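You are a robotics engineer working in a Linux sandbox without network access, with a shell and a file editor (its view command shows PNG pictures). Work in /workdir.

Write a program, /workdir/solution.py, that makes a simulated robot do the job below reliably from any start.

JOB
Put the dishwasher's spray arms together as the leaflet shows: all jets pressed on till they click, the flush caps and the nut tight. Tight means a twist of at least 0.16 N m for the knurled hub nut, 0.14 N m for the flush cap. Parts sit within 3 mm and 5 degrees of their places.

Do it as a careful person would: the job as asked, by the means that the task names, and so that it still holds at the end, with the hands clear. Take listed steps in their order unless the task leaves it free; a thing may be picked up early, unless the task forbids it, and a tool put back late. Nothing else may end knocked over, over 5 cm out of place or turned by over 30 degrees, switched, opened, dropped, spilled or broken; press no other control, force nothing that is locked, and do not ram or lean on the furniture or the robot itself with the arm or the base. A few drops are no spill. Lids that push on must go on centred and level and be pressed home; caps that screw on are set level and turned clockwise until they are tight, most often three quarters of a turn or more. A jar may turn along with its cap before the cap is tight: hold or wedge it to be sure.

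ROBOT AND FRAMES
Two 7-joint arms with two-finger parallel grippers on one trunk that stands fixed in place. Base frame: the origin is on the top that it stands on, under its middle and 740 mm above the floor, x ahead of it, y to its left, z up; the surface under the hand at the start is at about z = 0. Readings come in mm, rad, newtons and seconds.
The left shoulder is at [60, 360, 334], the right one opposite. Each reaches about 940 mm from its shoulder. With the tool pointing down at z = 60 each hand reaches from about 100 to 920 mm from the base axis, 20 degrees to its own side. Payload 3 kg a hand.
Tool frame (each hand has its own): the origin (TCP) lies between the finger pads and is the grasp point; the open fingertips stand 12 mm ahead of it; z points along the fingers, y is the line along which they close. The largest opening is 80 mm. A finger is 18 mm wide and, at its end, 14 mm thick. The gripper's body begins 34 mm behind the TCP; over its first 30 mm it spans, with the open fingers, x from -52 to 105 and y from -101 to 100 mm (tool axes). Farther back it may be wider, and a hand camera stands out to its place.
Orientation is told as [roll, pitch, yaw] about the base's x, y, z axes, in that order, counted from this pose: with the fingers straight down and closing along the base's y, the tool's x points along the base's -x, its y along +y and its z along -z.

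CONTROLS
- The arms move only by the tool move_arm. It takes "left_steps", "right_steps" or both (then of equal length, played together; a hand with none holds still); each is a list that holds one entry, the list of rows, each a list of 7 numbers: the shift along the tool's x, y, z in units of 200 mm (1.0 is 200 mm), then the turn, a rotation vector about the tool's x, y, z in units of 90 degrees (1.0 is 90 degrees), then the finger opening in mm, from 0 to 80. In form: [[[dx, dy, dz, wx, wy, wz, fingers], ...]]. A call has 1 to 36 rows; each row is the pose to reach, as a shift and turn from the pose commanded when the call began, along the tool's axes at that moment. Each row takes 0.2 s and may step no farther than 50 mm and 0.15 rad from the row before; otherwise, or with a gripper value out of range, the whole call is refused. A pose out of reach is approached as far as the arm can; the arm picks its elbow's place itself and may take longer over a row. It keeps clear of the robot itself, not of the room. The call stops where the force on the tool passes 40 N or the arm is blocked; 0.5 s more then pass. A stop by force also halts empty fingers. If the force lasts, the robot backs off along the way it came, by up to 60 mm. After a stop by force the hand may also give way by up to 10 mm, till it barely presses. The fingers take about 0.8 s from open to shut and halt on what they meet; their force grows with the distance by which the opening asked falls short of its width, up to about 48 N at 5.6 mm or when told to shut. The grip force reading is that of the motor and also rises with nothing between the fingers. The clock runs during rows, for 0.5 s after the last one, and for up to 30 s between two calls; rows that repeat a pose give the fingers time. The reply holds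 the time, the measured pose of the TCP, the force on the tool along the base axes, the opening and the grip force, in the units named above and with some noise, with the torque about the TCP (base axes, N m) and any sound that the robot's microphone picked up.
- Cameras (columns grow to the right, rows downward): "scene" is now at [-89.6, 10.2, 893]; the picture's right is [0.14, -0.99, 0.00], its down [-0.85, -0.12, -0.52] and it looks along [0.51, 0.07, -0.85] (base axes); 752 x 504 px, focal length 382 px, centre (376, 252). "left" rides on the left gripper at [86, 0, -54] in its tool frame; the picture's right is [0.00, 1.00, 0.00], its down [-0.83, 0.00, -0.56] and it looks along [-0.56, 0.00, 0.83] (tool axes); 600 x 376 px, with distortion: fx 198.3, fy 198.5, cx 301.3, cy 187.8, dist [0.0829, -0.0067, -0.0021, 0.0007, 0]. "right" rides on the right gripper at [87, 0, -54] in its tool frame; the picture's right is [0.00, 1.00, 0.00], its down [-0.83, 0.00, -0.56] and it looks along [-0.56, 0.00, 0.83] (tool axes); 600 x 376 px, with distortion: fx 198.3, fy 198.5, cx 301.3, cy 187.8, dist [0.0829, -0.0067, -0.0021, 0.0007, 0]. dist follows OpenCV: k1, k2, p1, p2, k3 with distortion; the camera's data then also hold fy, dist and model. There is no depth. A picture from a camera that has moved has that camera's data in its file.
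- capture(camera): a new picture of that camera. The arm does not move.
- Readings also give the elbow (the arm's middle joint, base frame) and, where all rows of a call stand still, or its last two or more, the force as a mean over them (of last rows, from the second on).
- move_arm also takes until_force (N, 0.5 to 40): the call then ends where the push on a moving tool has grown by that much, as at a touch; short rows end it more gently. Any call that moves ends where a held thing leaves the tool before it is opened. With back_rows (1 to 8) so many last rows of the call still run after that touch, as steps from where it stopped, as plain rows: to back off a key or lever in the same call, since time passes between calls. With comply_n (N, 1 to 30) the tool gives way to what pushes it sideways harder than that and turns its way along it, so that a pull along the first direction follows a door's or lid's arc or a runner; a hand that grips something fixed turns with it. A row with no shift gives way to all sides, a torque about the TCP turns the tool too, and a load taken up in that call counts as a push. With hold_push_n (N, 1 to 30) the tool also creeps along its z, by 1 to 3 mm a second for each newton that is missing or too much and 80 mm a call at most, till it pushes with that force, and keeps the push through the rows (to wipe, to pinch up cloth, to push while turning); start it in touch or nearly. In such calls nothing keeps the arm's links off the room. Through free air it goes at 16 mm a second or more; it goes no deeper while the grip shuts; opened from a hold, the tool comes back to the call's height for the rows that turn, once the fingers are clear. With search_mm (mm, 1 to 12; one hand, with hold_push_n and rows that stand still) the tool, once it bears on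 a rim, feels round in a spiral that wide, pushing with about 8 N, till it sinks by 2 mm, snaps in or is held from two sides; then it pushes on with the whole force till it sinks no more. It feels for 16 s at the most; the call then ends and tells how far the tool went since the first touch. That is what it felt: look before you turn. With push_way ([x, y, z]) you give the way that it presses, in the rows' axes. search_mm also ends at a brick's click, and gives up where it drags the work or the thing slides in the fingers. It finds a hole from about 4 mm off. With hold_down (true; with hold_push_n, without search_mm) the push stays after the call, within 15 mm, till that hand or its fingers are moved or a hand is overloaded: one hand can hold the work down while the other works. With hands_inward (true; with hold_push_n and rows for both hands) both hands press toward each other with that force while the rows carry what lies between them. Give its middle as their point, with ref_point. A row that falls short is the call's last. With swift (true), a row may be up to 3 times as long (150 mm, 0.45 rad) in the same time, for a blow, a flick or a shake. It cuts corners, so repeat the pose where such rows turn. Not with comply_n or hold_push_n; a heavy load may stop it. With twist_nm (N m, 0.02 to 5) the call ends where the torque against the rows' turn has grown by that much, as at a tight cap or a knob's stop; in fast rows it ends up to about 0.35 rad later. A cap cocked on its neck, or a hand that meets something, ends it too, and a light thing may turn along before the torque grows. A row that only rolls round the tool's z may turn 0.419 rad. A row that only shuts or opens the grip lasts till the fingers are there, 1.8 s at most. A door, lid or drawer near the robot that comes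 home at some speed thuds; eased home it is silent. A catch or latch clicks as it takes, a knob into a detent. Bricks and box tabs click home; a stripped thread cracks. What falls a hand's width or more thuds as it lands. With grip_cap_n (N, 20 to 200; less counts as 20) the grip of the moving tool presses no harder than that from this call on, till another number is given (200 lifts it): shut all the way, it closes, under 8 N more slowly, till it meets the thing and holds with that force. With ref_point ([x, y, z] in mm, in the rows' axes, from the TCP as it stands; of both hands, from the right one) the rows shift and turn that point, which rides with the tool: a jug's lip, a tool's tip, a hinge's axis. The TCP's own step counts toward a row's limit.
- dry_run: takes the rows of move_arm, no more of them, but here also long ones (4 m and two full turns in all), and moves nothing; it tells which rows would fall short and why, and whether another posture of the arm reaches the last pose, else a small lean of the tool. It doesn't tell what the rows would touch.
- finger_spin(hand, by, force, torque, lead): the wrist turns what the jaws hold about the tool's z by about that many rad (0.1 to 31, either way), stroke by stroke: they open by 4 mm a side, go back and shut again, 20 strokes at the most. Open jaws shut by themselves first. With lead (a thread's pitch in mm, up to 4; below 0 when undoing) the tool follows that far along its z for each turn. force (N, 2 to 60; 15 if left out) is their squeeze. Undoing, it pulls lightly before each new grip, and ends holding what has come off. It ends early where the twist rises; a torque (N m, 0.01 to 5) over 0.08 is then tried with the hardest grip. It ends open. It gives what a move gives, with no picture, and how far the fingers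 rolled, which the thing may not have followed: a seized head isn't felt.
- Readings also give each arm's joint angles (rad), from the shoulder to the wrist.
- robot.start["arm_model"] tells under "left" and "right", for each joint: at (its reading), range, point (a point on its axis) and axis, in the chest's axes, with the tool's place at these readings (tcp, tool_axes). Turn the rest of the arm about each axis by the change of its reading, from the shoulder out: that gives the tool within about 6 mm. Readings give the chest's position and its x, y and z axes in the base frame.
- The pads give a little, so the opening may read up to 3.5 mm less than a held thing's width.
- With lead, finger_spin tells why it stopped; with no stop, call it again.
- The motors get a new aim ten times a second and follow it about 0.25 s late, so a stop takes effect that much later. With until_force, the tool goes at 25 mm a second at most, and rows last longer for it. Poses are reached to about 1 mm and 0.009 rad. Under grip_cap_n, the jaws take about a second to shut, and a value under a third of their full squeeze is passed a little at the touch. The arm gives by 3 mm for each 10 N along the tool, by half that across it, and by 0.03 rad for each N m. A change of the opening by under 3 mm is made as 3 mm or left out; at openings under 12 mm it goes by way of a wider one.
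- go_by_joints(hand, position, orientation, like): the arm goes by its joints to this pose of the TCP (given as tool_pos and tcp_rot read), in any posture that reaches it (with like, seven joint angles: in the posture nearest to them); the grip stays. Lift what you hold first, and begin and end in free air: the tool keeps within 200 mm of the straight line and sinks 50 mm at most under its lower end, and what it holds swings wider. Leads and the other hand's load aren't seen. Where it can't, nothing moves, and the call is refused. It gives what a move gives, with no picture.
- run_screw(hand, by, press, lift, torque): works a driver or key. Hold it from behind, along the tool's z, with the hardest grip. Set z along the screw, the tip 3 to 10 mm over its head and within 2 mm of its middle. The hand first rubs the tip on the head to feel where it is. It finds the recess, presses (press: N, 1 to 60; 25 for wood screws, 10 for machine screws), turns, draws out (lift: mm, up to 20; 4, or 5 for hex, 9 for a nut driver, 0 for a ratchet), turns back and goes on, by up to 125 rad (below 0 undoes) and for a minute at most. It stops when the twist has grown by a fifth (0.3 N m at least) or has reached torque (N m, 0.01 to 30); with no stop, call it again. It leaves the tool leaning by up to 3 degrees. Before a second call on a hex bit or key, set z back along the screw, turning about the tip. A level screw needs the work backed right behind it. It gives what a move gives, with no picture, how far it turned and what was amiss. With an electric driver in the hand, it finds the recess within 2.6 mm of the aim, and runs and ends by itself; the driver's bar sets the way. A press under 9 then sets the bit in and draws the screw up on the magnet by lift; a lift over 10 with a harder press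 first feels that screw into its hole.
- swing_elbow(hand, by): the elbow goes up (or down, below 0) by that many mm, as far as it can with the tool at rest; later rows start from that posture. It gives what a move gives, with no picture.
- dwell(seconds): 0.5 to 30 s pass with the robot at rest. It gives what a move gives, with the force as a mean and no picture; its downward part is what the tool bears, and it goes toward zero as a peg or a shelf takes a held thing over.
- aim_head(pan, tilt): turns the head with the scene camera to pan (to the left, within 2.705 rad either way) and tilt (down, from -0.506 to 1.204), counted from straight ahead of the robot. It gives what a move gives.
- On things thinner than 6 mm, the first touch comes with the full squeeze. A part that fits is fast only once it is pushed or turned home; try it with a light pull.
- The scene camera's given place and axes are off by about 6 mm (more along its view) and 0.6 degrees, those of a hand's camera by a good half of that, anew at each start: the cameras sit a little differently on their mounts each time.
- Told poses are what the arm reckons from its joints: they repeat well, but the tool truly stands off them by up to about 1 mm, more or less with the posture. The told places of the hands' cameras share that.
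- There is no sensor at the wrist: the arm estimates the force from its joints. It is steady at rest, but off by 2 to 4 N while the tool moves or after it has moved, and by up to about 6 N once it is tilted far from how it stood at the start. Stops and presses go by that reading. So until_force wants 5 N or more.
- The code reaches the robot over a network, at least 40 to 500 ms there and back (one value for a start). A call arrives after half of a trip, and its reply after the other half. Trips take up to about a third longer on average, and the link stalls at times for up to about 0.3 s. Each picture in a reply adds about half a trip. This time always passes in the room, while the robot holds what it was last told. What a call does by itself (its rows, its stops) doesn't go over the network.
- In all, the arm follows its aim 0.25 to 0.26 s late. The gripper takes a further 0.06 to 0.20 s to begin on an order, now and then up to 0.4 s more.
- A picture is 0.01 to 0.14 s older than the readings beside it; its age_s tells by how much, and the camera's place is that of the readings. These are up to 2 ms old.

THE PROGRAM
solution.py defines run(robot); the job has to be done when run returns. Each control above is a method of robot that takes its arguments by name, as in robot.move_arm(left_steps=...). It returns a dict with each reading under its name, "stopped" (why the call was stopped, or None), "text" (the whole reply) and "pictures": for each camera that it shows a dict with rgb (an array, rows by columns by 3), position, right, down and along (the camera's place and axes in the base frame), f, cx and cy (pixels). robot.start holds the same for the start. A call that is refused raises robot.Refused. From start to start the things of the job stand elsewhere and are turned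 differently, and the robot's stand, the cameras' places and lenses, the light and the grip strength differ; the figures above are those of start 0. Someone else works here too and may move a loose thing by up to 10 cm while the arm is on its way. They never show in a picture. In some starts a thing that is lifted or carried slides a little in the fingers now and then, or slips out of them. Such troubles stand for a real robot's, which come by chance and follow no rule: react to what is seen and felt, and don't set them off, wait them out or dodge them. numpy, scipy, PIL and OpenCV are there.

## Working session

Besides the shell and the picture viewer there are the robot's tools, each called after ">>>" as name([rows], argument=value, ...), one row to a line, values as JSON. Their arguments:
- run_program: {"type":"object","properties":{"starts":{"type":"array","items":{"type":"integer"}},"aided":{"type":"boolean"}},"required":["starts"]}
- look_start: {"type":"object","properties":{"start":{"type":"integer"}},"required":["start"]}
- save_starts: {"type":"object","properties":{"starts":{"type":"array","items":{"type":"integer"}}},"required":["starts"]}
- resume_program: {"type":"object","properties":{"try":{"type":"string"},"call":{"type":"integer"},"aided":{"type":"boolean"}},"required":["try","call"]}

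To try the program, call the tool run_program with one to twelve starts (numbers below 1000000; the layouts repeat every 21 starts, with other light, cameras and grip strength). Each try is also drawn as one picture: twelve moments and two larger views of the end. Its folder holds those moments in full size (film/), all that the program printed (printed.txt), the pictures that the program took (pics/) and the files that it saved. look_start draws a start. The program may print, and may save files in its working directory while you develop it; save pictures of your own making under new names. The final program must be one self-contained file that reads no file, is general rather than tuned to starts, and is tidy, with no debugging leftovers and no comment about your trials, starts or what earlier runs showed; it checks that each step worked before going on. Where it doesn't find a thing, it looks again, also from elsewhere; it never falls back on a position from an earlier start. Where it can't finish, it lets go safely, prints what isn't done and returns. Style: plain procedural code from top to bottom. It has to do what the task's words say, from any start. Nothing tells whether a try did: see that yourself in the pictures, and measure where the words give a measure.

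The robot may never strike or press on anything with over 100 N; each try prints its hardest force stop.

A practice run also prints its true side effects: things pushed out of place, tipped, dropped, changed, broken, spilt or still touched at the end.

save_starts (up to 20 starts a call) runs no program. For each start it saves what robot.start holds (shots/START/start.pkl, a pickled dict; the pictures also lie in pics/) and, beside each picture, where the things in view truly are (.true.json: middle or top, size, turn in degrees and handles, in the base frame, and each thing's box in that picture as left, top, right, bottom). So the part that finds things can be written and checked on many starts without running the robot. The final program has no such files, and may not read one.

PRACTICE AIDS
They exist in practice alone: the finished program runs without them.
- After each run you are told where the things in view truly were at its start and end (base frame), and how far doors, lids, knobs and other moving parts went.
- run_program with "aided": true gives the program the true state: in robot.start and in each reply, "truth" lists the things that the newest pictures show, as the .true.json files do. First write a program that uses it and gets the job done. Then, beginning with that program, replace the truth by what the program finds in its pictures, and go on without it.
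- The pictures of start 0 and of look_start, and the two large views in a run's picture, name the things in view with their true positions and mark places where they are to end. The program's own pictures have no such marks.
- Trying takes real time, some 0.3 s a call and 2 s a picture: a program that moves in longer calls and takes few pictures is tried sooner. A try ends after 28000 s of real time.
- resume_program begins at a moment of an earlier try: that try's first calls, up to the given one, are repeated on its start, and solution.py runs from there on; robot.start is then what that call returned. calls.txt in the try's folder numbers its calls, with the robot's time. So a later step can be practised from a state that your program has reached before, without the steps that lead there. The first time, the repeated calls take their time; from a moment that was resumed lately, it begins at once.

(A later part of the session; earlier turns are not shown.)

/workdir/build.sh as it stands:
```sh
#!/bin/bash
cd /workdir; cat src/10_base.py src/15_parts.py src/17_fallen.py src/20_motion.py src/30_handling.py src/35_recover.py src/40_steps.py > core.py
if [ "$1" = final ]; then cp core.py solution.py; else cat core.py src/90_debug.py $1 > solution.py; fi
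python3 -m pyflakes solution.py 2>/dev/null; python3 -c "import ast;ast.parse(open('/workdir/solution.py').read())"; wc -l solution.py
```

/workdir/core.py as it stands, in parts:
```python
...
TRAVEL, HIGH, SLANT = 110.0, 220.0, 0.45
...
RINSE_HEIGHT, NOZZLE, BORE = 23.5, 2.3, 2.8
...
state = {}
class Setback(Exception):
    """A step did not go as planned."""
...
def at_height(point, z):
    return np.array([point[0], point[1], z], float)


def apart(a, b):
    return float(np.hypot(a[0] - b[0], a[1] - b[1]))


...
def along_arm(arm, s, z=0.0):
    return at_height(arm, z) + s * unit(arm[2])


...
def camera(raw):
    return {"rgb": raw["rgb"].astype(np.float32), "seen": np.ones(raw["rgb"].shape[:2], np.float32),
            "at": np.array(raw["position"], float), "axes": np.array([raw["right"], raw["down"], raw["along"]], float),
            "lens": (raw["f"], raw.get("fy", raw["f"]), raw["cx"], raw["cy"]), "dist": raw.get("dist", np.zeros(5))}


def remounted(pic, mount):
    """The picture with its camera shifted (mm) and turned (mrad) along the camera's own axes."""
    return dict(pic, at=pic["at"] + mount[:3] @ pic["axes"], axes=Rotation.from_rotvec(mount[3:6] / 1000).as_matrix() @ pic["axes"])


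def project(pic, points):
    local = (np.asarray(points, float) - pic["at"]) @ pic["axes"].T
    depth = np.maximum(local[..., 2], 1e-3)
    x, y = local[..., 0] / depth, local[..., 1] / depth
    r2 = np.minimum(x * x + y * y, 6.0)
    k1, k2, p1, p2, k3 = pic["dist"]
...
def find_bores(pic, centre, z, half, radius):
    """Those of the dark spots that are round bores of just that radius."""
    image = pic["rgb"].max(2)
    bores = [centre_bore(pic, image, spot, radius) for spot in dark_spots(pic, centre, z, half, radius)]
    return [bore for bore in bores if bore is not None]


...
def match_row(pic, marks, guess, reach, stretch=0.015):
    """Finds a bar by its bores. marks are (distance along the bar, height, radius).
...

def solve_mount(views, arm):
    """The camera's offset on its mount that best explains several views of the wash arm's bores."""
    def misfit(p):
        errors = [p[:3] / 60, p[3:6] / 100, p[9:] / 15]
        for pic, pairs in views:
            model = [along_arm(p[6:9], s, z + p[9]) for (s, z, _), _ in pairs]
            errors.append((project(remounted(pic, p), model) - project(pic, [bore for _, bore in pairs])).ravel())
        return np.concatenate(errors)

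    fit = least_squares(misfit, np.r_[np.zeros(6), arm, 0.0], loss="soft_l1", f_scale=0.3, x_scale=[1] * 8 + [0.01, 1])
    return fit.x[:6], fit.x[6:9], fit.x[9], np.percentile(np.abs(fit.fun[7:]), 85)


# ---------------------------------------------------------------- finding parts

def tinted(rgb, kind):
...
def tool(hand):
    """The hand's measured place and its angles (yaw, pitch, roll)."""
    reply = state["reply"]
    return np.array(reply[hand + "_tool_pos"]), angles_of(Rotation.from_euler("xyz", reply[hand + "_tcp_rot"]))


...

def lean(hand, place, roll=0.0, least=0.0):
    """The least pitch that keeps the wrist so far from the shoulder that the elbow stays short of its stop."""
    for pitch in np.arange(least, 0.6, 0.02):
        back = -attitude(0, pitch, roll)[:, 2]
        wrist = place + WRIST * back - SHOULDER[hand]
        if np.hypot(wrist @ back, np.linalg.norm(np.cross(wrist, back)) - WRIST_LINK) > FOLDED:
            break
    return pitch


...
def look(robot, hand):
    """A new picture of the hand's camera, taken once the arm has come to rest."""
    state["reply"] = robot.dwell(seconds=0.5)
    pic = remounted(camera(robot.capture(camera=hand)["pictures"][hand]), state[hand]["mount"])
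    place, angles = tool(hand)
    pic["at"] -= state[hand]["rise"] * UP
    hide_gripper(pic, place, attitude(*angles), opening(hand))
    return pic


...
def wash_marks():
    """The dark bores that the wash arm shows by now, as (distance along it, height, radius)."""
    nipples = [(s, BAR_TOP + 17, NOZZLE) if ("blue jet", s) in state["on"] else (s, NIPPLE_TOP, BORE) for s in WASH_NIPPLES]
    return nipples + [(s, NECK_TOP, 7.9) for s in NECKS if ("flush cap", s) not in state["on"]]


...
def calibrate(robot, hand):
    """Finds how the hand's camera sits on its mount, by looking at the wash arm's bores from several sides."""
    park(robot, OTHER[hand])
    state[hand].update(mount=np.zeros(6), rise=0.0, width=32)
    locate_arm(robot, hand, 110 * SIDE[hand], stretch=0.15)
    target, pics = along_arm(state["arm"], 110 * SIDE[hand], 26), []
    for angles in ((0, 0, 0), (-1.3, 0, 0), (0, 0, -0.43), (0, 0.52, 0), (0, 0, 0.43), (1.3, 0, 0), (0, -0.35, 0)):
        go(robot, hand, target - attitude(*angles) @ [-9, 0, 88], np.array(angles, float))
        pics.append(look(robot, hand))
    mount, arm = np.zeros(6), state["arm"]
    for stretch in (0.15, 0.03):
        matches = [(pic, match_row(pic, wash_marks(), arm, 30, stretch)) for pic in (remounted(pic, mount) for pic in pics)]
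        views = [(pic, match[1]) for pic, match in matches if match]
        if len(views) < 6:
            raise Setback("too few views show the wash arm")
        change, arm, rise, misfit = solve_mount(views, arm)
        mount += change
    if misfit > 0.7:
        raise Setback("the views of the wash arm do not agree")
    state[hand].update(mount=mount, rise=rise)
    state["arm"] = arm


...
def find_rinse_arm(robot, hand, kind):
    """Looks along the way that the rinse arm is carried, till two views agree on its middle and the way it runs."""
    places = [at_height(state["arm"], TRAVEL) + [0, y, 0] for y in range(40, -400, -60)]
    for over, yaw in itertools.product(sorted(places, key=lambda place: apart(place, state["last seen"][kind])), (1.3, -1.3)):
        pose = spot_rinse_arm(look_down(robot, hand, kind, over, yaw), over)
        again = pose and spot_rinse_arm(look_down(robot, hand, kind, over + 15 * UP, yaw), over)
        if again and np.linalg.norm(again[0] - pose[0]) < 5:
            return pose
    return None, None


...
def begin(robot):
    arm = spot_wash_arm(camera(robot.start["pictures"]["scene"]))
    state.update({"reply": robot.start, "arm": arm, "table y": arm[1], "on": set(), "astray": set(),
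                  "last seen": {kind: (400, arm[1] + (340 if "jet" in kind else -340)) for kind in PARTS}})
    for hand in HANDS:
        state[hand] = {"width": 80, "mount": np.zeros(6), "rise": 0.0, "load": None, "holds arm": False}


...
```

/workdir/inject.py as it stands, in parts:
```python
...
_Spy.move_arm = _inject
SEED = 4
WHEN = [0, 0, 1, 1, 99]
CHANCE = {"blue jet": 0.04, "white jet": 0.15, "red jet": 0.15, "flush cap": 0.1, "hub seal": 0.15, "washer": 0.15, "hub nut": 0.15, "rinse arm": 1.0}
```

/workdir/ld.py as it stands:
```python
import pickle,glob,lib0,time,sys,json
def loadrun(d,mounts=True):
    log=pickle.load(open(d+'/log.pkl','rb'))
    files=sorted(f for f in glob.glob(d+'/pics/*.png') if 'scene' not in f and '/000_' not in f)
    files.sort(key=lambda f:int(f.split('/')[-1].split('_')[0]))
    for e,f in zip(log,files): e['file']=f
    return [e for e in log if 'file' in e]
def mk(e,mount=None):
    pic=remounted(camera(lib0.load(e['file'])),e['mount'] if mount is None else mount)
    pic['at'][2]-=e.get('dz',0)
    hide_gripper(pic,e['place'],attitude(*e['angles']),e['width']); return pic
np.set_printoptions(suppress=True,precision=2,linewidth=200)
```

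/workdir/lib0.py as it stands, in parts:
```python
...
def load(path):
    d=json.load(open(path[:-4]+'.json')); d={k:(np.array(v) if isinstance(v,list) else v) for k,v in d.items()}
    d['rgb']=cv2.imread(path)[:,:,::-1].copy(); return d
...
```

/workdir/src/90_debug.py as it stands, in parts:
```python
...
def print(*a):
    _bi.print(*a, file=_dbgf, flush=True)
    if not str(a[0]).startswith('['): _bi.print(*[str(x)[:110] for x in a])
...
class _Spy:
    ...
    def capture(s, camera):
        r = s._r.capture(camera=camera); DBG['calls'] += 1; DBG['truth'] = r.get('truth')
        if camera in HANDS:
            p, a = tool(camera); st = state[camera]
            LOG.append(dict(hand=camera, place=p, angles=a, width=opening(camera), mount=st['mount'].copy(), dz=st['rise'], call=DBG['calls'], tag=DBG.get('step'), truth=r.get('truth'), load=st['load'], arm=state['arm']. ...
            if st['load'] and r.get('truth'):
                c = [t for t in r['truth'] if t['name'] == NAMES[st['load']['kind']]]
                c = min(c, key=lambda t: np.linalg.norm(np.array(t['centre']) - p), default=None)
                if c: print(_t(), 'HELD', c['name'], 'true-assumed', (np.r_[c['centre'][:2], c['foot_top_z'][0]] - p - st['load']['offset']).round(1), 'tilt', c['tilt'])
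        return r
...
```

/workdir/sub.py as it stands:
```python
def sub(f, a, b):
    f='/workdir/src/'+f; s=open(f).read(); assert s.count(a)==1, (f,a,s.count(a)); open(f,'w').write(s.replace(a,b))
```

View /workdir/v/a.png

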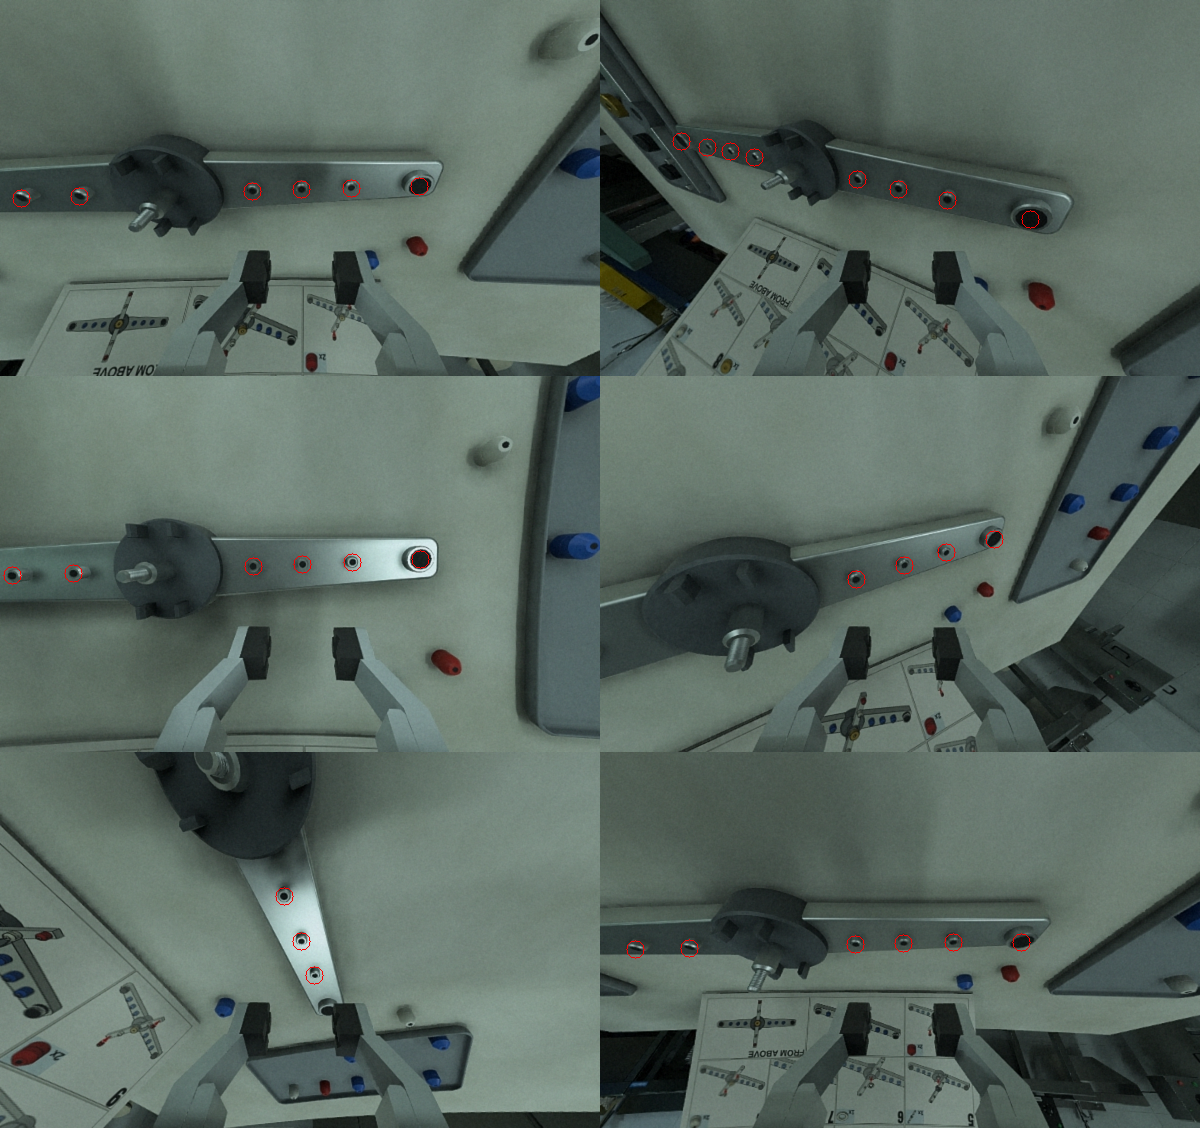

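```bash
cd /workdir && cat > /tmp/cj.py <<'EOF'
exec(open('core.py').read()); exec(open('ld.py').read())
M=pickle.load(open('shots/0/start.pkl','rb'))['arm_model']
def axes_at(hand,q):
    m=M[hand]; R=np.eye(3); t=np.zeros(3); out=[]
    for p,a,q0,qq in zip(m['point'],m['axis'],m['at'],q):
        p=np.array(p);a=np.array(a)
        P=R@p+t; A=R@a; out.append((P+[0,0,334],A))
        Rj=Rotation.from_rotvec(A*(qq-q0)).as_matrix()
        R=Rj@R; t=Rj@(t-P)+P
    return out,R@np.array(m['tcp'])+t+[0,0,334]
def getviews(run,hand,blk=0):
    log=loadrun(run); state['on']=set()
    J=[l.strip().split('|') for l in open(run+'/joints.txt')]
    L=[e for e in log if e['hand']==hand]
    es=L[1+8*blk:8+8*blk]
    views=[]
    for e in es:
        pic=mk(e); m=match_row(pic,wash_marks(),e['arm'],30,0.15)
        q=eval([j for j in J if j[2]==hand and int(j[0])<e['call']][-1][5])
        if m: views.append((pic,m[1],axes_at(hand,q)[0],q))
    return views,es[0]['arm']
def shifted(pic,ax,d):
    at=pic['at'].copy(); w=np.zeros(3)
    for (P,A),dj in zip(ax,d/1000):
        at+=dj*np.cross(A,pic['at']-P); w+=dj*A
    return dict(pic,at=at,axes=pic['axes']@Rotation.from_rotvec(w).as_matrix().T)
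def fitj(views,arm,mask,prior=15):
    def misfit(p):
        errors=[p[:3]/60,p[3:6]/100,p[9:10]/15,p[10:]/prior]
        for pic,pairs,ax,q in views:
            model=[along_arm(p[6:9],s,z+p[9]) for (s,z,_),_ in pairs]
            errors.append((project(remounted(shifted(pic,ax,p[10:]*mask),p),model)-project(pic,[b for _,b in pairs])).ravel())
        return np.concatenate(errors)
    fit=least_squares(misfit,np.r_[np.zeros(6),arm,np.zeros(8)],x_scale=[1]*8+[0.01]+[1]*8)
    return fit.x,np.percentile(np.abs(fit.fun[14:]),85)
if __name__=='__main__':
  for run,hand,blk in [('runs/043_start119','left',0),('runs/043_start119','left',1),('runs/043_start119','right',0),('runs/043_start123','left',0),('runs/043_start134','left',0)]:
    views,arm=getviews(run,hand,blk)
    print(run,hand)
    for mask in [np.zeros(7),np.ones(7)]+list(np.eye(7)[3:6]):
        print('  ',*fitj(views,arm,mask))
EOF
python3 /tmp/cj.py
```

```text
runs/043_start119 left
   [  0.17  -0.22  -3.19   6.54   2.27   8.42 464.58 111.36   1.62   3.1   -0.     0.    -0.     0.     0.    -0.    -0.  ] 1.4435108232383385
   [  0.6   -1.03   0.61   1.11   5.22   3.88 464.19 109.86   1.62   0.3    0.23  -3.82   1.78   4.05   4.28  -6.4   -0.1 ] 0.18715980843032015
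   [  0.06  -0.43  -3.36   8.76   1.52  11.86 460.98 112.48   1.63   1.35  -0.     0.    -0.     6.77  -0.     0.     0.  ] 1.5658940035107933
   [ -0.73   0.31  -3.54   5.12  -3.75  14.62 466.07 111.25   1.64   3.62  -0.    -0.    -0.     0.     5.63  -0.    -0.  ] 1.6017464552612681
   [  1.49  -1.35   1.2   -0.23  11.36  -4.73 464.52 110.     1.61  -0.84  -0.    -0.     0.     0.     0.    -7.72   0.  ] 0.595272025861647
runs/043_start119 left
   [ -0.05  -0.09  -3.41   6.25   1.41   9.62 464.92 111.37   1.62   3.21   0.     0.    -0.    -0.     0.     0.    -0.  ] 1.5521091518565016
   [  0.57  -0.99   0.79  -0.35   5.89   2.85 465.27 110.28   1.62  -0.4   -0.22  -1.46   0.19   2.11   3.91  -7.48   0.07] 0.2155850635540688
   [ -0.17  -0.21  -3.53   7.75   0.65  12.35 462.57 112.06   1.63   2.08  -0.     0.     0.     4.47  -0.    -0.    -0.  ] 1.6880083410134363
   [ -0.99   0.5   -3.76   4.73  -4.73  16.14 466.46 111.25   1.64   3.77   0.     0.    -0.     0.     5.88  -0.    -0.  ] 1.6913970814821824
   [  1.23  -1.32   1.29  -0.87  10.34  -3.62 464.97 109.87   1.61  -0.98  -0.    -0.    -0.    -0.     0.    -8.29  -0.  ] 0.4162370621519287
runs/043_start119 right
   [  0.94  -0.5   -0.63   8.07   3.45  -5.71 464.95 109.93   1.62  -0.02  -0.    -0.    -0.     0.    -0.     0.    -0.  ] 0.263423938009187
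   [  0.97  -0.46  -0.55   7.19   3.77  -3.4  464.3  111.26   1.62  -0.29   0.     1.59   1.95  -1.65  -0.35  -0.83   0.2 ] 0.16071321323285162
   [  0.87  -0.33  -0.5    6.81   2.9   -2.37 465.64 110.73   1.62   0.64   0.    -0.     0.    -2.24  -0.    -0.    -0.  ] 0.18418683049632992
   [  1.07  -0.47  -0.61   7.88   4.27  -6.83 465.11 109.97   1.62  -0.03  -0.     0.    -0.    -0.     0.53   0.     0.  ] 0.24718175068014434
   [  0.92  -0.49  -0.43   7.23   3.34  -5.56 465.05 110.04   1.62  -0.18   0.     0.     0.    -0.    -0.    -0.58   0.  ] 0.2365929494477456
runs/043_start123 left
   [  4.27  -1.44   5.42   1.32  -6.25   0.33 460.41 120.32   1.49  -0.14   0.    -0.     0.     0.    -0.     0.     0.  ] 0.4038254741222644
   [  5.    -1.21   6.29  -2.51  -1.32  -5.21 460.72 121.09   1.49  -0.75   0.    -0.29  -2.28  -0.23  -0.62  -1.52  -0.06] 0.1616608172088945
   [  4.27  -1.45   5.42   1.34  -6.24   0.28 460.53 120.29   1.49  -0.09   0.    -0.    -0.    -0.21  -0.    -0.     0.  ] 0.3974789028700939
   [  4.48  -1.39   5.46   0.95  -4.83  -1.15 460.1  120.39   1.49  -0.19  -0.     0.    -0.    -0.    -1.01   0.     0.  ] 0.3566670287920701
   [  4.61  -1.33   6.28  -1.9   -3.85  -2.52 460.39 120.08   1.49  -0.91   0.    -0.    -0.    -0.    -0.    -1.57   0.  ] 0.22443935729176018
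runs/043_start134 left
   [ -2.61   0.9   -0.03  -7.11  -6.63   6.43 442.83 -39.21   1.52  -0.7    0.    -0.    -0.    -0.     0.     0.    -0.  ] 0.34167076682066977
   [ -2.33   0.92  -0.1   -6.61  -4.77   7.46 442.76 -37.69   1.52  -0.72   0.01  -1.67  -1.9    2.39   0.1    0.59   0.2 ] 0.1625665737143649
   [ -2.76   0.74  -0.15  -5.75  -7.57   9.97 441.93 -38.47   1.52  -1.36   0.     0.     0.     2.46  -0.     0.    -0.  ] 0.3258776100403793
   [ -2.55   0.9   -0.03  -7.13  -6.29   6.01 442.76 -39.19   1.52  -0.71   0.    -0.     0.     0.    -0.26   0.    -0.  ] 0.33526737045325206
   [ -2.63   0.88  -0.1   -6.68  -6.75   6.67 442.83 -39.18   1.52  -0.63   0.     0.    -0.     0.     0.     0.17   0.  ] 0.3406861984293812
```

```bash
cd /workdir && cat > /tmp/ce.py <<'EOF'
exec(open('/tmp/cj.py').read().replace("__name__=='__main__'","0"))
rows=[]
for run in sorted(glob.glob('runs/042_*')):
    if '119' in run: continue
    hand='left'
    views,arm=getviews(run,hand)
    plain=solve_mount([(v[0],v[1]) for v in views],arm)
    fits={'plain':plain[0]}
    for pr in (8,15,30): fits[pr]=fitj(views,arm,np.ones(7),pr)[0][:6]
    log=loadrun(run)
    held=[e for e in log if e['hand']==hand and e['load'] and 'jet' in e['load']['kind'] and e['place'][2]>100 and abs(e['angles']).max()<0.03]
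    out=[]
    for name,m in fits.items():
        offs=[]
        for e in held:
            pic=mk(e,m); pic['at'][2]+=e['dz']
            mark=e['place']+[0,0,0.1]
            seen=find_bores(pic,mark,mark[2],6,NOZZLE)
            if seen: offs.append((seen[0]-mark)[:2])
        out.append(np.median(offs,0))
    rows.append(out); print(run[-3:],len(offs),*out)
rows=np.array(rows); print(rows.mean(0).T,rows.std(0).T)
EOF
python3 /tmp/ce.py
```

```text
116 13 [ 0.34 -0.71] [ 0.44 -0.55] [ 0.5  -0.54] [ 0.53 -0.53]
117 13 [ 0.01 -0.7 ] [-1.03 -0.73] [-1.   -0.73] [-0.98 -0.72]
118 5 [-0.6   1.54] [-1.08  1.46] [-1.11  1.46] [-1.13  1.45]
120 13 [-0.88  0.79] [-1.21  0.75] [-1.27  0.73] [-1.33  0.71]
121 14 [-1.12  0.65] [-0.88  0.73] [-0.82  0.75] [-0.79  0.76]
122 6 [-0.37 -0.67] [-0.   -0.61] [ 0.07 -0.58] [ 0.11 -0.57]
123 12 [ 0.41 -1.06] [-0.39 -0.95] [-0.3  -0.94] [-0.22 -0.93]
124 13 [-0.61 -0.39] [-0.9  -0.34] [-0.92 -0.33] [-0.92 -0.33]
125 13 [ 1.51 -0.28] [ 0.61 -0.24] [ 0.74 -0.22] [ 0.86 -0.2 ]
130 13 [-0.53 -0.84] [-0.74 -0.81] [-0.76 -0.81] [-0.78 -0.81]
134 13 [-1.86 -0.17] [-1.42  0.05] [-1.39  0.06] [-1.37  0.07]
[[-0.34 -0.6  -0.57 -0.55]
 [-0.17 -0.11 -0.1  -0.1 ]] [[0.85 0.65 0.69 0.72]
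 [0.78 0.74 0.74 0.73]]
```

```bash
cd /workdir && python3 - <<'EOF'
from sub import sub
sub('10_base.py','''def remounted(pic, mount):
    """The picture with its camera shifted (mm) and turned (mrad) along the camera's own axes."""
    return dict(pic, at=pic["at"] + mount[:3] @ pic["axes"], axes=Rotation.from_rotvec(mount[3:6] / 1000).as_matrix() @ pic["axes"])
''','''def remounted(pic, mount):
    """Corrects a hand camera's picture by its mount's errors.

    These are a shift (mm) and a turn (mrad) along the camera's own axes, and the errors (mrad) of the seven joints' readings,
    which turn the hand about its TCP.
    """
    sway = Rotation.from_rotvec(mount[6:13] @ pic["joints"] / 1000)
    return dict(pic, at=pic["tcp"] + sway.apply(pic["at"] + mount[:3] @ pic["axes"] - pic["tcp"]),
                axes=sway.apply(Rotation.from_rotvec(mount[3:6] / 1000).as_matrix() @ pic["axes"]))
''')
s=open('src/10_base.py').read()
i=s.index('def solve_mount')
s=s[:i]+'''def solve_mount(views, arm):
    """The mount's errors that best explain views (picture, marks, their pixels) of the wash arm's bores.

    Also returns the wash arm's pose, how much too high the arm's readings show it, and the misfit in pixels.
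    """
    def misfit(p):
        errors = [p[:3] / 60, p[3:6] / 100, p[6:14] / 15]
        for pic, marks, pixels in views:
            drift = p[6:13] @ (pic["levers"] - views[0][0]["levers"]) / 1000
            errors.append((project(remounted(pic, p), [along_arm(p[14:], s, z + p[13]) - drift for s, z, _ in marks]) - pixels).ravel())
        return np.concatenate(errors)

    fit = least_squares(misfit, np.r_[np.zeros(14), arm], loss="soft_l1", f_scale=0.3, x_scale=[1] * 16 + [0.01])
    return fit.x[:13], fit.x[14:], fit.x[13], np.percentile(np.abs(fit.fun[14:]), 85)
'''
open('src/10_base.py','w').write(s)
sub('20_motion.py','''def lean(hand, place''','''def joint_axes(hand):
    """The axes of the arm's joints as it stands, and how far the TCP moves for each rad of each joint."""
    model = state["model"][hand]
    points, axes = np.array(model["point"] + [model["tcp"]]), np.array(model["axis"])
    for k, change in enumerate(np.subtract(state["reply"][hand + "_joint angles"], model["at"])):
        turn = Rotation.from_rotvec(change * axes[k])
        points[k:], axes[k:] = points[k] + turn.apply(points[k:] - points[k]), turn.apply(axes[k:])
    return axes, np.cross(axes, points[-1] - points[:-1])


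def lean(hand, place''')
sub('20_motion.py','''    pic = remounted(camera(robot.capture(camera=hand)["pictures"][hand]), state[hand]["mount"])
    place, angles = tool(hand)
''','''    (place, angles), (joints, levers) = tool(hand), joint_axes(hand)
    pic = dict(camera(robot.capture(camera=hand)["pictures"][hand]), tcp=place, joints=joints, levers=levers)
    pic = remounted(pic, state[hand]["mount"])
''')
sub('30_handling.py','''    """Finds how the hand's camera sits on its mount, by looking at the wash arm's bores from several sides."""''','''    """Finds the errors of the camera's mount and of the joints' readings, by looking at the wash arm's bores from several sides."""''')
sub('30_handling.py','''mount=np.zeros(6), rise''','''mount=np.zeros(13), rise''')
sub('30_handling.py','''    mount, arm = np.zeros(6), state["arm"]
    for stretch in (0.15, 0.03):
        matches = [(pic, match_row(pic, wash_marks(), arm, 30, stretch)) for pic in (remounted(pic, mount) for pic in pics)]
        views = [(pic, match[1]) for pic, match in matches if match]
        if len(views) < 6:
            raise Setback("too few views show the wash arm")
        change, arm, rise, misfit = solve_mount(views, arm)
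        mount += change
''','''    mount, arm = np.zeros(13), state["arm"]
    for stretch in (0.15, 0.03):
        views = []
        for pic in pics:
            found = match_row(remounted(pic, mount), wash_marks(), arm, 30, stretch)
            if found:
                marks, bores = zip(*found[1])
                views.append((pic, marks, project(remounted(pic, mount), bores)))
        if len(views) < 6:
            raise Setback("too few views show the wash arm")
        mount, arm, rise, misfit = solve_mount(views, arm)
''')
sub('40_steps.py','''"mount": np.zeros(6)''','''"mount": np.zeros(13)''')
sub('40_steps.py','''    state.update({"reply": robot.start, "arm": arm, "table y": arm[1], "on": set(), "astray": set(),
''','''    state.update({"reply": robot.start, "model": robot.start["arm_model"], "arm": arm, "table y": arm[1], "on": set(), "astray": set(),
''')
sub('90_debug.py','''LOG.append(dict(hand=camera, ''','''LOG.append(dict(hand=camera, ja=joint_axes(camera), ''')
EOF
python3 - <<'EOF'
s=open('/workdir/ld.py').read()
s=s.replace("""    pic=remounted(camera(lib0.load(e['file'])),e['mount'] if mount is None else mount)
""","""    m=e['mount'] if mount is None else mount
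    j,l=e.get('ja',np.zeros((2,7,3)))
    pic=remounted(dict(camera(lib0.load(e['file'])),tcp=e['place'],joints=j,levers=l),np.r_[m,np.zeros(13)][:13])
""")
open('/workdir/ld.py','w').write(s)
EOF
./build.sh; cat > /tmp/ct.py <<'EOF'
exec(open('core.py').read()); exec(open('ld.py').read())
state['model']=pickle.load(open('shots/0/start.pkl','rb'))['arm_model']; state['on']=set()
for run,hand,blk in [('runs/043_start119','left',0),('runs/043_start119','left',1),('runs/043_start119','left',2),('runs/043_start119','right',0),('runs/043_start123','left',0),('runs/043_start134','left',0)]:
    log=loadrun(run); J=[l.strip().split('|') for l in open(run+'/joints.txt')]
    es=[e for e in log if e['hand']==hand][1+8*blk:8+8*blk]
    for e in es:
        state['reply']={hand+'_joint angles':eval([j for j in J if j[2]==hand and int(j[0])<e['call']][-1][5])}
        e['ja']=joint_axes(hand)
    pics=[mk(e) for e in es]
    mount,arm=np.zeros(13),es[0]['arm']
    t=time.process_time()
    for stretch in (0.15,0.03):
        views=[]
        for pic in pics:
            found = match_row(remounted(pic, mount), wash_marks(), arm, 30, stretch)
            if found:
                marks, bores = zip(*found[1])
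                views.append((pic, marks, project(remounted(pic, mount), bores)))
        mount,arm,rise,mis=solve_mount(views,arm)
    print(run[-3:],hand,mount,arm,round(rise,2),round(mis,2),round(time.process_time()-t,1))
EOF
python3 /tmp/ct.py; awk '/===== put on the rinse arm/{f=1} f' runs/043_start121/dbg.txt | cut -c1-200 | grep -v "spot_rinse_arm.*None" | head -50
```

```text
1499 solution.py
119 left [ 0.62 -1.03  0.56  1.19  5.32  3.69  0.17 -3.99  1.45  4.14  4.4  -6.34 -0.01] [464.47 110.5    1.62] -0.46 0.19 3.1
119 left [ 0.55 -0.97  0.75 -0.37  5.79  2.89 -0.24 -1.42  0.08  2.13  3.93 -7.47 -0.03] [464.61 110.5    1.62] -0.9 0.21 3.0
119 left [ 0.63 -0.99  0.61  0.15  6.07  2.77 -0.18 -1.67 -2.64  4.69  5.24 -7.5  -0.13] [464.68 110.48   1.62] -0.83 0.15 2.8
119 right [ 0.98 -0.42 -0.56  7.01  3.82 -3.43  0.04  1.52  1.82 -1.71 -0.27 -0.77  0.17] [464.61 109.98   1.62] -0.13 0.15 3.1
123 left [ 5.   -1.2   6.26 -2.62 -1.4  -5.12  0.01 -0.07 -2.34 -0.17 -0.64 -1.53 -0.15] [459.91 120.31   1.49] -1.04 0.17 3.4
134 left [-2.29  0.93 -0.16 -6.62 -4.63  7.23 -0.09 -1.54 -2.21  2.4   0.21  0.54  0.3 ] [442.97 -39.1    1.52] -0.54 0.16 3.1
[  123.3 #89] ===== put on the rinse arm (cpu 7)
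[  133.0 #98] closer rinse arm [ 472.05 -294.1     4.  ] tri [ 472.26 -294.34    3.78] 0.23
[  136.5 #99] lower  right [ 472.05 -294.1    40.4 ] [-0.01  0.    0.  ] -> 0.10 p=[ 471.9 -294.3   40.5] F=[0.9, 1.7, 0.9] Tz=0.07 w=48.3 gf=0.0
[  138.4 #100] lower  right [ 472.05 -294.1    24.9 ] [-0.01  0.    0.  ] -> -0.60 p=[ 472.4 -294.1   24.3] F=[0.4, 0.2, -0.3] Tz=0.08 w=48.3 gf=0.0
[  139.9 #101] fingers  right 0 -> None p=[ 472.5 -294.    25.4] F=[1.5, 2.1, 1.0] Tz=-0.02 w=39.5 gf=46.7
[  139.9 #101] grasp  right rinse arm [ 472.05 -294.1     4.  ] [ 472.05 -294.1    24.9 ] [-0.01  0.    0.  ] -> True 
[  139.9 #101] take  right rinse arm -> right 
INJECT beside the rim
[  147.5 #105] lower  right [ 472.5 -228.    30. ] [0.08 0.   0.  ] -> 11.00 p=[ 473.2 -228.4   41. ] F=[0.0, 0.7, -1.8] Tz=0.06 w=39.5 gf=46.6
[  149.0 #106] fingers  right 47.50 -> None p=[ 473.3 -228.4   41. ] F=[0.0, 0.7, 0.2] Tz=0.07 w=47.5 gf=0.1
put on the rinse arm: dropped
[  156.5 #111] spot_rinse_arm {..} [ 456.72 -243.48  110.  ] -> ([ 474.37 -233.28   30.49],[ 0.99  0.12 -0.03]) 
[  159.4 #114] spot_rinse_arm {..} [ 456.72 -243.48  110.  ] -> ([ 475.04 -233.41   30.71],[ 0.99  0.12 -0.04]) 
[  159.4 #114] find_rinse_arm  right rinse arm -> ([ 474.37 -233.28   30.49],[ 0.99  0.12 -0.03]) 
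[  171.2 #117] lower  right [ 414.81 -240.34   25.74] [0.12 0.   0.  ] -> 0.26 p=[ 414.3 -241.1   26. ] F=[-0.2, 1.3, 1.4] Tz=0.08 w=47.5 gf=0.0
[  172.9 #118] fingers  right 0 -> None p=[ 414.2 -240.9   26. ] F=[0.4, 1.9, 1.0] Tz=0.07 w=24.4 gf=47.2
[  172.9 #118] grasp  right rinse arm [ 414.81 -240.34   11.34] [ 414.81 -240.34   25.74] [0.12 0.   0.  ] -> True 
[  185.8 #121] JOINTS right [-0.155, -0.234, 1.108, 2.506, 0.304, 0.77, 0.719] -> [2.375, -0.693, -1.415, 2.459, -0.84, 1.002, 1.543] [326.9, 7.0, 220.2] None
[  187.4 #122] SWING right [2.375, -0.693, -1.415, 2.459, -0.84, 1.002, 1.543] -> [1.99, -0.216, -1.058, 2.51, -0.278, 0.759, 1.143] [327.2, 6.8, 219.9]
[  194.7 #124] lower  right [326.12   6.52  29.16] [-1.57  0.    0.  ] -> 0.34 p=[326.    7.1  29.5] F=[-1.1, 1.1, -0.6] Tz=0.02 w=24.4 gf=47.0
[  196.8 #125] lower  right [326.12   6.52  17.66] [-1.57  0.    0.  ] -> 2.84 p=[326.    7.1  20.5] F=[0.4, 1.1, 0.1] Tz=-0.08 w=24.4 gf=47.1
[  197.8 #126] fingers  right 32.40 -> None p=[326.    7.   20.5] F=[0.9, 0.3, 0.4] Tz=-0.11 w=32.3 gf=0.1
[  202.5 #128] SWING right [1.822, 0.244, -0.817, 2.543, 0.403, 0.459, 0.653] -> [1.417, 0.178, -0.443, 2.555, 0.178, 0.428, 0.819] [325.8, 7.6, 109.9]
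[  210.2 #137] closer rinse arm [334.7  -53.16   0.  ] tri [334.97 -53.09  -0.55] 0.12
[  214.0 #138] lower  right [334.7  -53.16  36.4 ] [-1.52  0.    0.  ] -> -0.60 p=[334.6 -53.2  35.8] F=[1.1, 0.7, 0.9] Tz=0.09 w=48.3 gf=0.0
[  215.7 #139] lower  right [334.7  -53.16  20.9 ] [-1.52  0.    0.  ] -> -0.10 p=[334.7 -53.5  20.8] F=[0.9, 2.3, 1.3] Tz=0.08 w=48.3 gf=0.0
[  217.2 #140] fingers  right 0 -> None p=[334.5 -53.2  20.7] F=[0.9, 1.9, -0.3] Tz=0.16 w=39.5 gf=47.0
[  217.2 #140] grasp  right rinse arm [334.7  -53.16   0.  ] [334.7  -53.16  20.9 ] [-1.52  0.    0.  ] -> True 
[  217.2 #140] take  right rinse arm -> right 
[  220.3 #141] EVENT {'stopped': 'stopped in row 12 (right hand): the held thing left the tool; the commanded pose is now the measured one'} [334.8, -53.9, 110.4] [-0.6, 1.4, -0.1] 0.0
put on the rinse arm: the rinse arm slipped out of the fingers
[  227.1 #144] JOINTS right [0.536, -0.703, -0.923, 2.822, -0.71, 0.925, 0.218] -> [-0.412, -0.469, 0.122, 2.866, 0.082, 0.742, -0.365] [384.7, -461.6, 219.3] None
[  326.8 #192] find_rinse_arm  right rinse arm -> (None,None) 
put on the rinse arm: no loose rinse arm is to be seen
[  545.6 #317] find_rinse_arm  right rinse arm -> (None,None) 
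[  657.0 #388] JOINTS left [0.23, -0.536, -0.642, 2.831, -0.438, 0.805, -0.023] -> [-0.351, -0.445, 0.002, 2.847, 0.005, 0.744, -0.351] [385.0, 478.2, 220.0] None
put on the rinse arm: no loose rinse arm is to be seen
[  770.0 #444] find_rinse_arm  right rinse arm -> (None,None) 
[  771.5 #445] SWING right [0.836, 0.063, -0.817, 2.733, 0.122, 0.368, 1.204] -> [0.836, 0.063, -0.817, 2.733, 0.122, 0.368, 1.204] [457.7, -363.2, 109.6]
[  810.8 #473] SWING right [0.805, -0.236, -0.853, 2.896, -0.436, 0.443, 0.363] -> [0.344, -0.178, -0.323, 2.909, -0.152, 0.41, 0.168] [400.0, -340.1, 130.5]
put on the rinse arm: no loose rinse arm is to be seen
[  991.8 #571] find_rinse_arm  right rinse arm -> (None,None) 
[ 1046.8 #607] JOINTS right [0.387, -0.609, -0.764, 2.836, -0.553, 0.857, 0.106] -> [-0.332, -0.473, 0.033, 2.869, 0.019, 0.742, -0.316] [383.9, -461.0, 220.1] None
put on the rinse arm: no loose rinse arm is to be seen
[ 1115.5 #650] spot_rinse_arm {..} [456.72 -63.48 110.  ] -> ([451.65 -17.39  65.81],[-0.01 -1.    0.09]) 
[ 1216.2 #698] find_rinse_arm  right rinse arm -> (None,None) 
put on the rinse arm: no loose rinse arm is to be seen
[ 1338.4 #778] spot_rinse_arm {..} [456.72 -63.48 110.  ] -> ([451.61 -17.28  65.35],[-0.01 -1.    0.09]) 
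[ 1436.9 #826] find_rinse_arm  right rinse arm -> (None,None) 
put on the rinse arm: no loose rinse arm is to be seen
```

View /workdir/runs/043_start121/film.png

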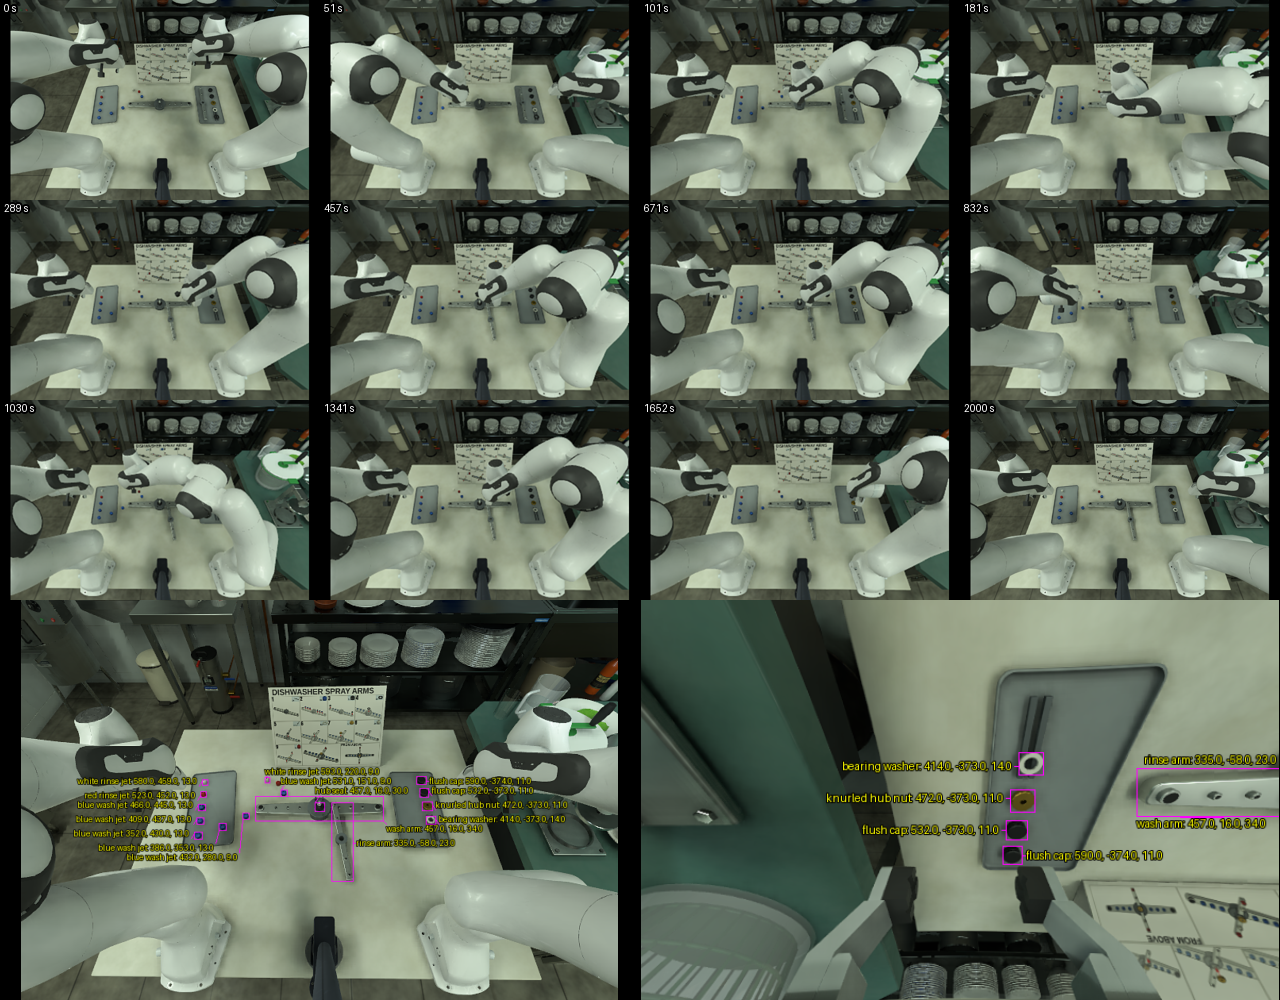

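```bash
cd /workdir && python3 - <<'EOF'
from sub import sub
sub('35_recover.py','''    """Looks along the way that the rinse arm is carried, till two views agree on its middle and the way it runs."""
    places = [at_height(state["arm"], TRAVEL) + [0, y, 0] for y in range(40, -400, -60)]
    for over, yaw in itertools.product(sorted(places, key=lambda place: apart(place, state["last seen"][kind])), (1.3, -1.3)):
''','''    """Looks where the rinse arm was last seen and along the way it is carried, till two views agree on its middle and its direction."""
    last = at_height(state["last seen"][kind], TRAVEL)
    places = [last + [0, y, 0] for y in (0, -40, 40)] + [at_height(state["arm"], TRAVEL) + [0, y, 0] for y in range(40, -400, -60)]
    for over, yaw in itertools.product(sorted(places, key=lambda place: apart(place, last)), (1.3, -1.3)):
''')
EOF
sed -i 's/^SEED = 4/SEED = 5/; s/"rinse arm": 1.0/"rinse arm": 0.6/' inject.py; sed -i "s/> 3300/> 3600/" inject.py; ./build.sh inject.py; awk 'length>140' core.py
```

```text
1532 solution.py
```

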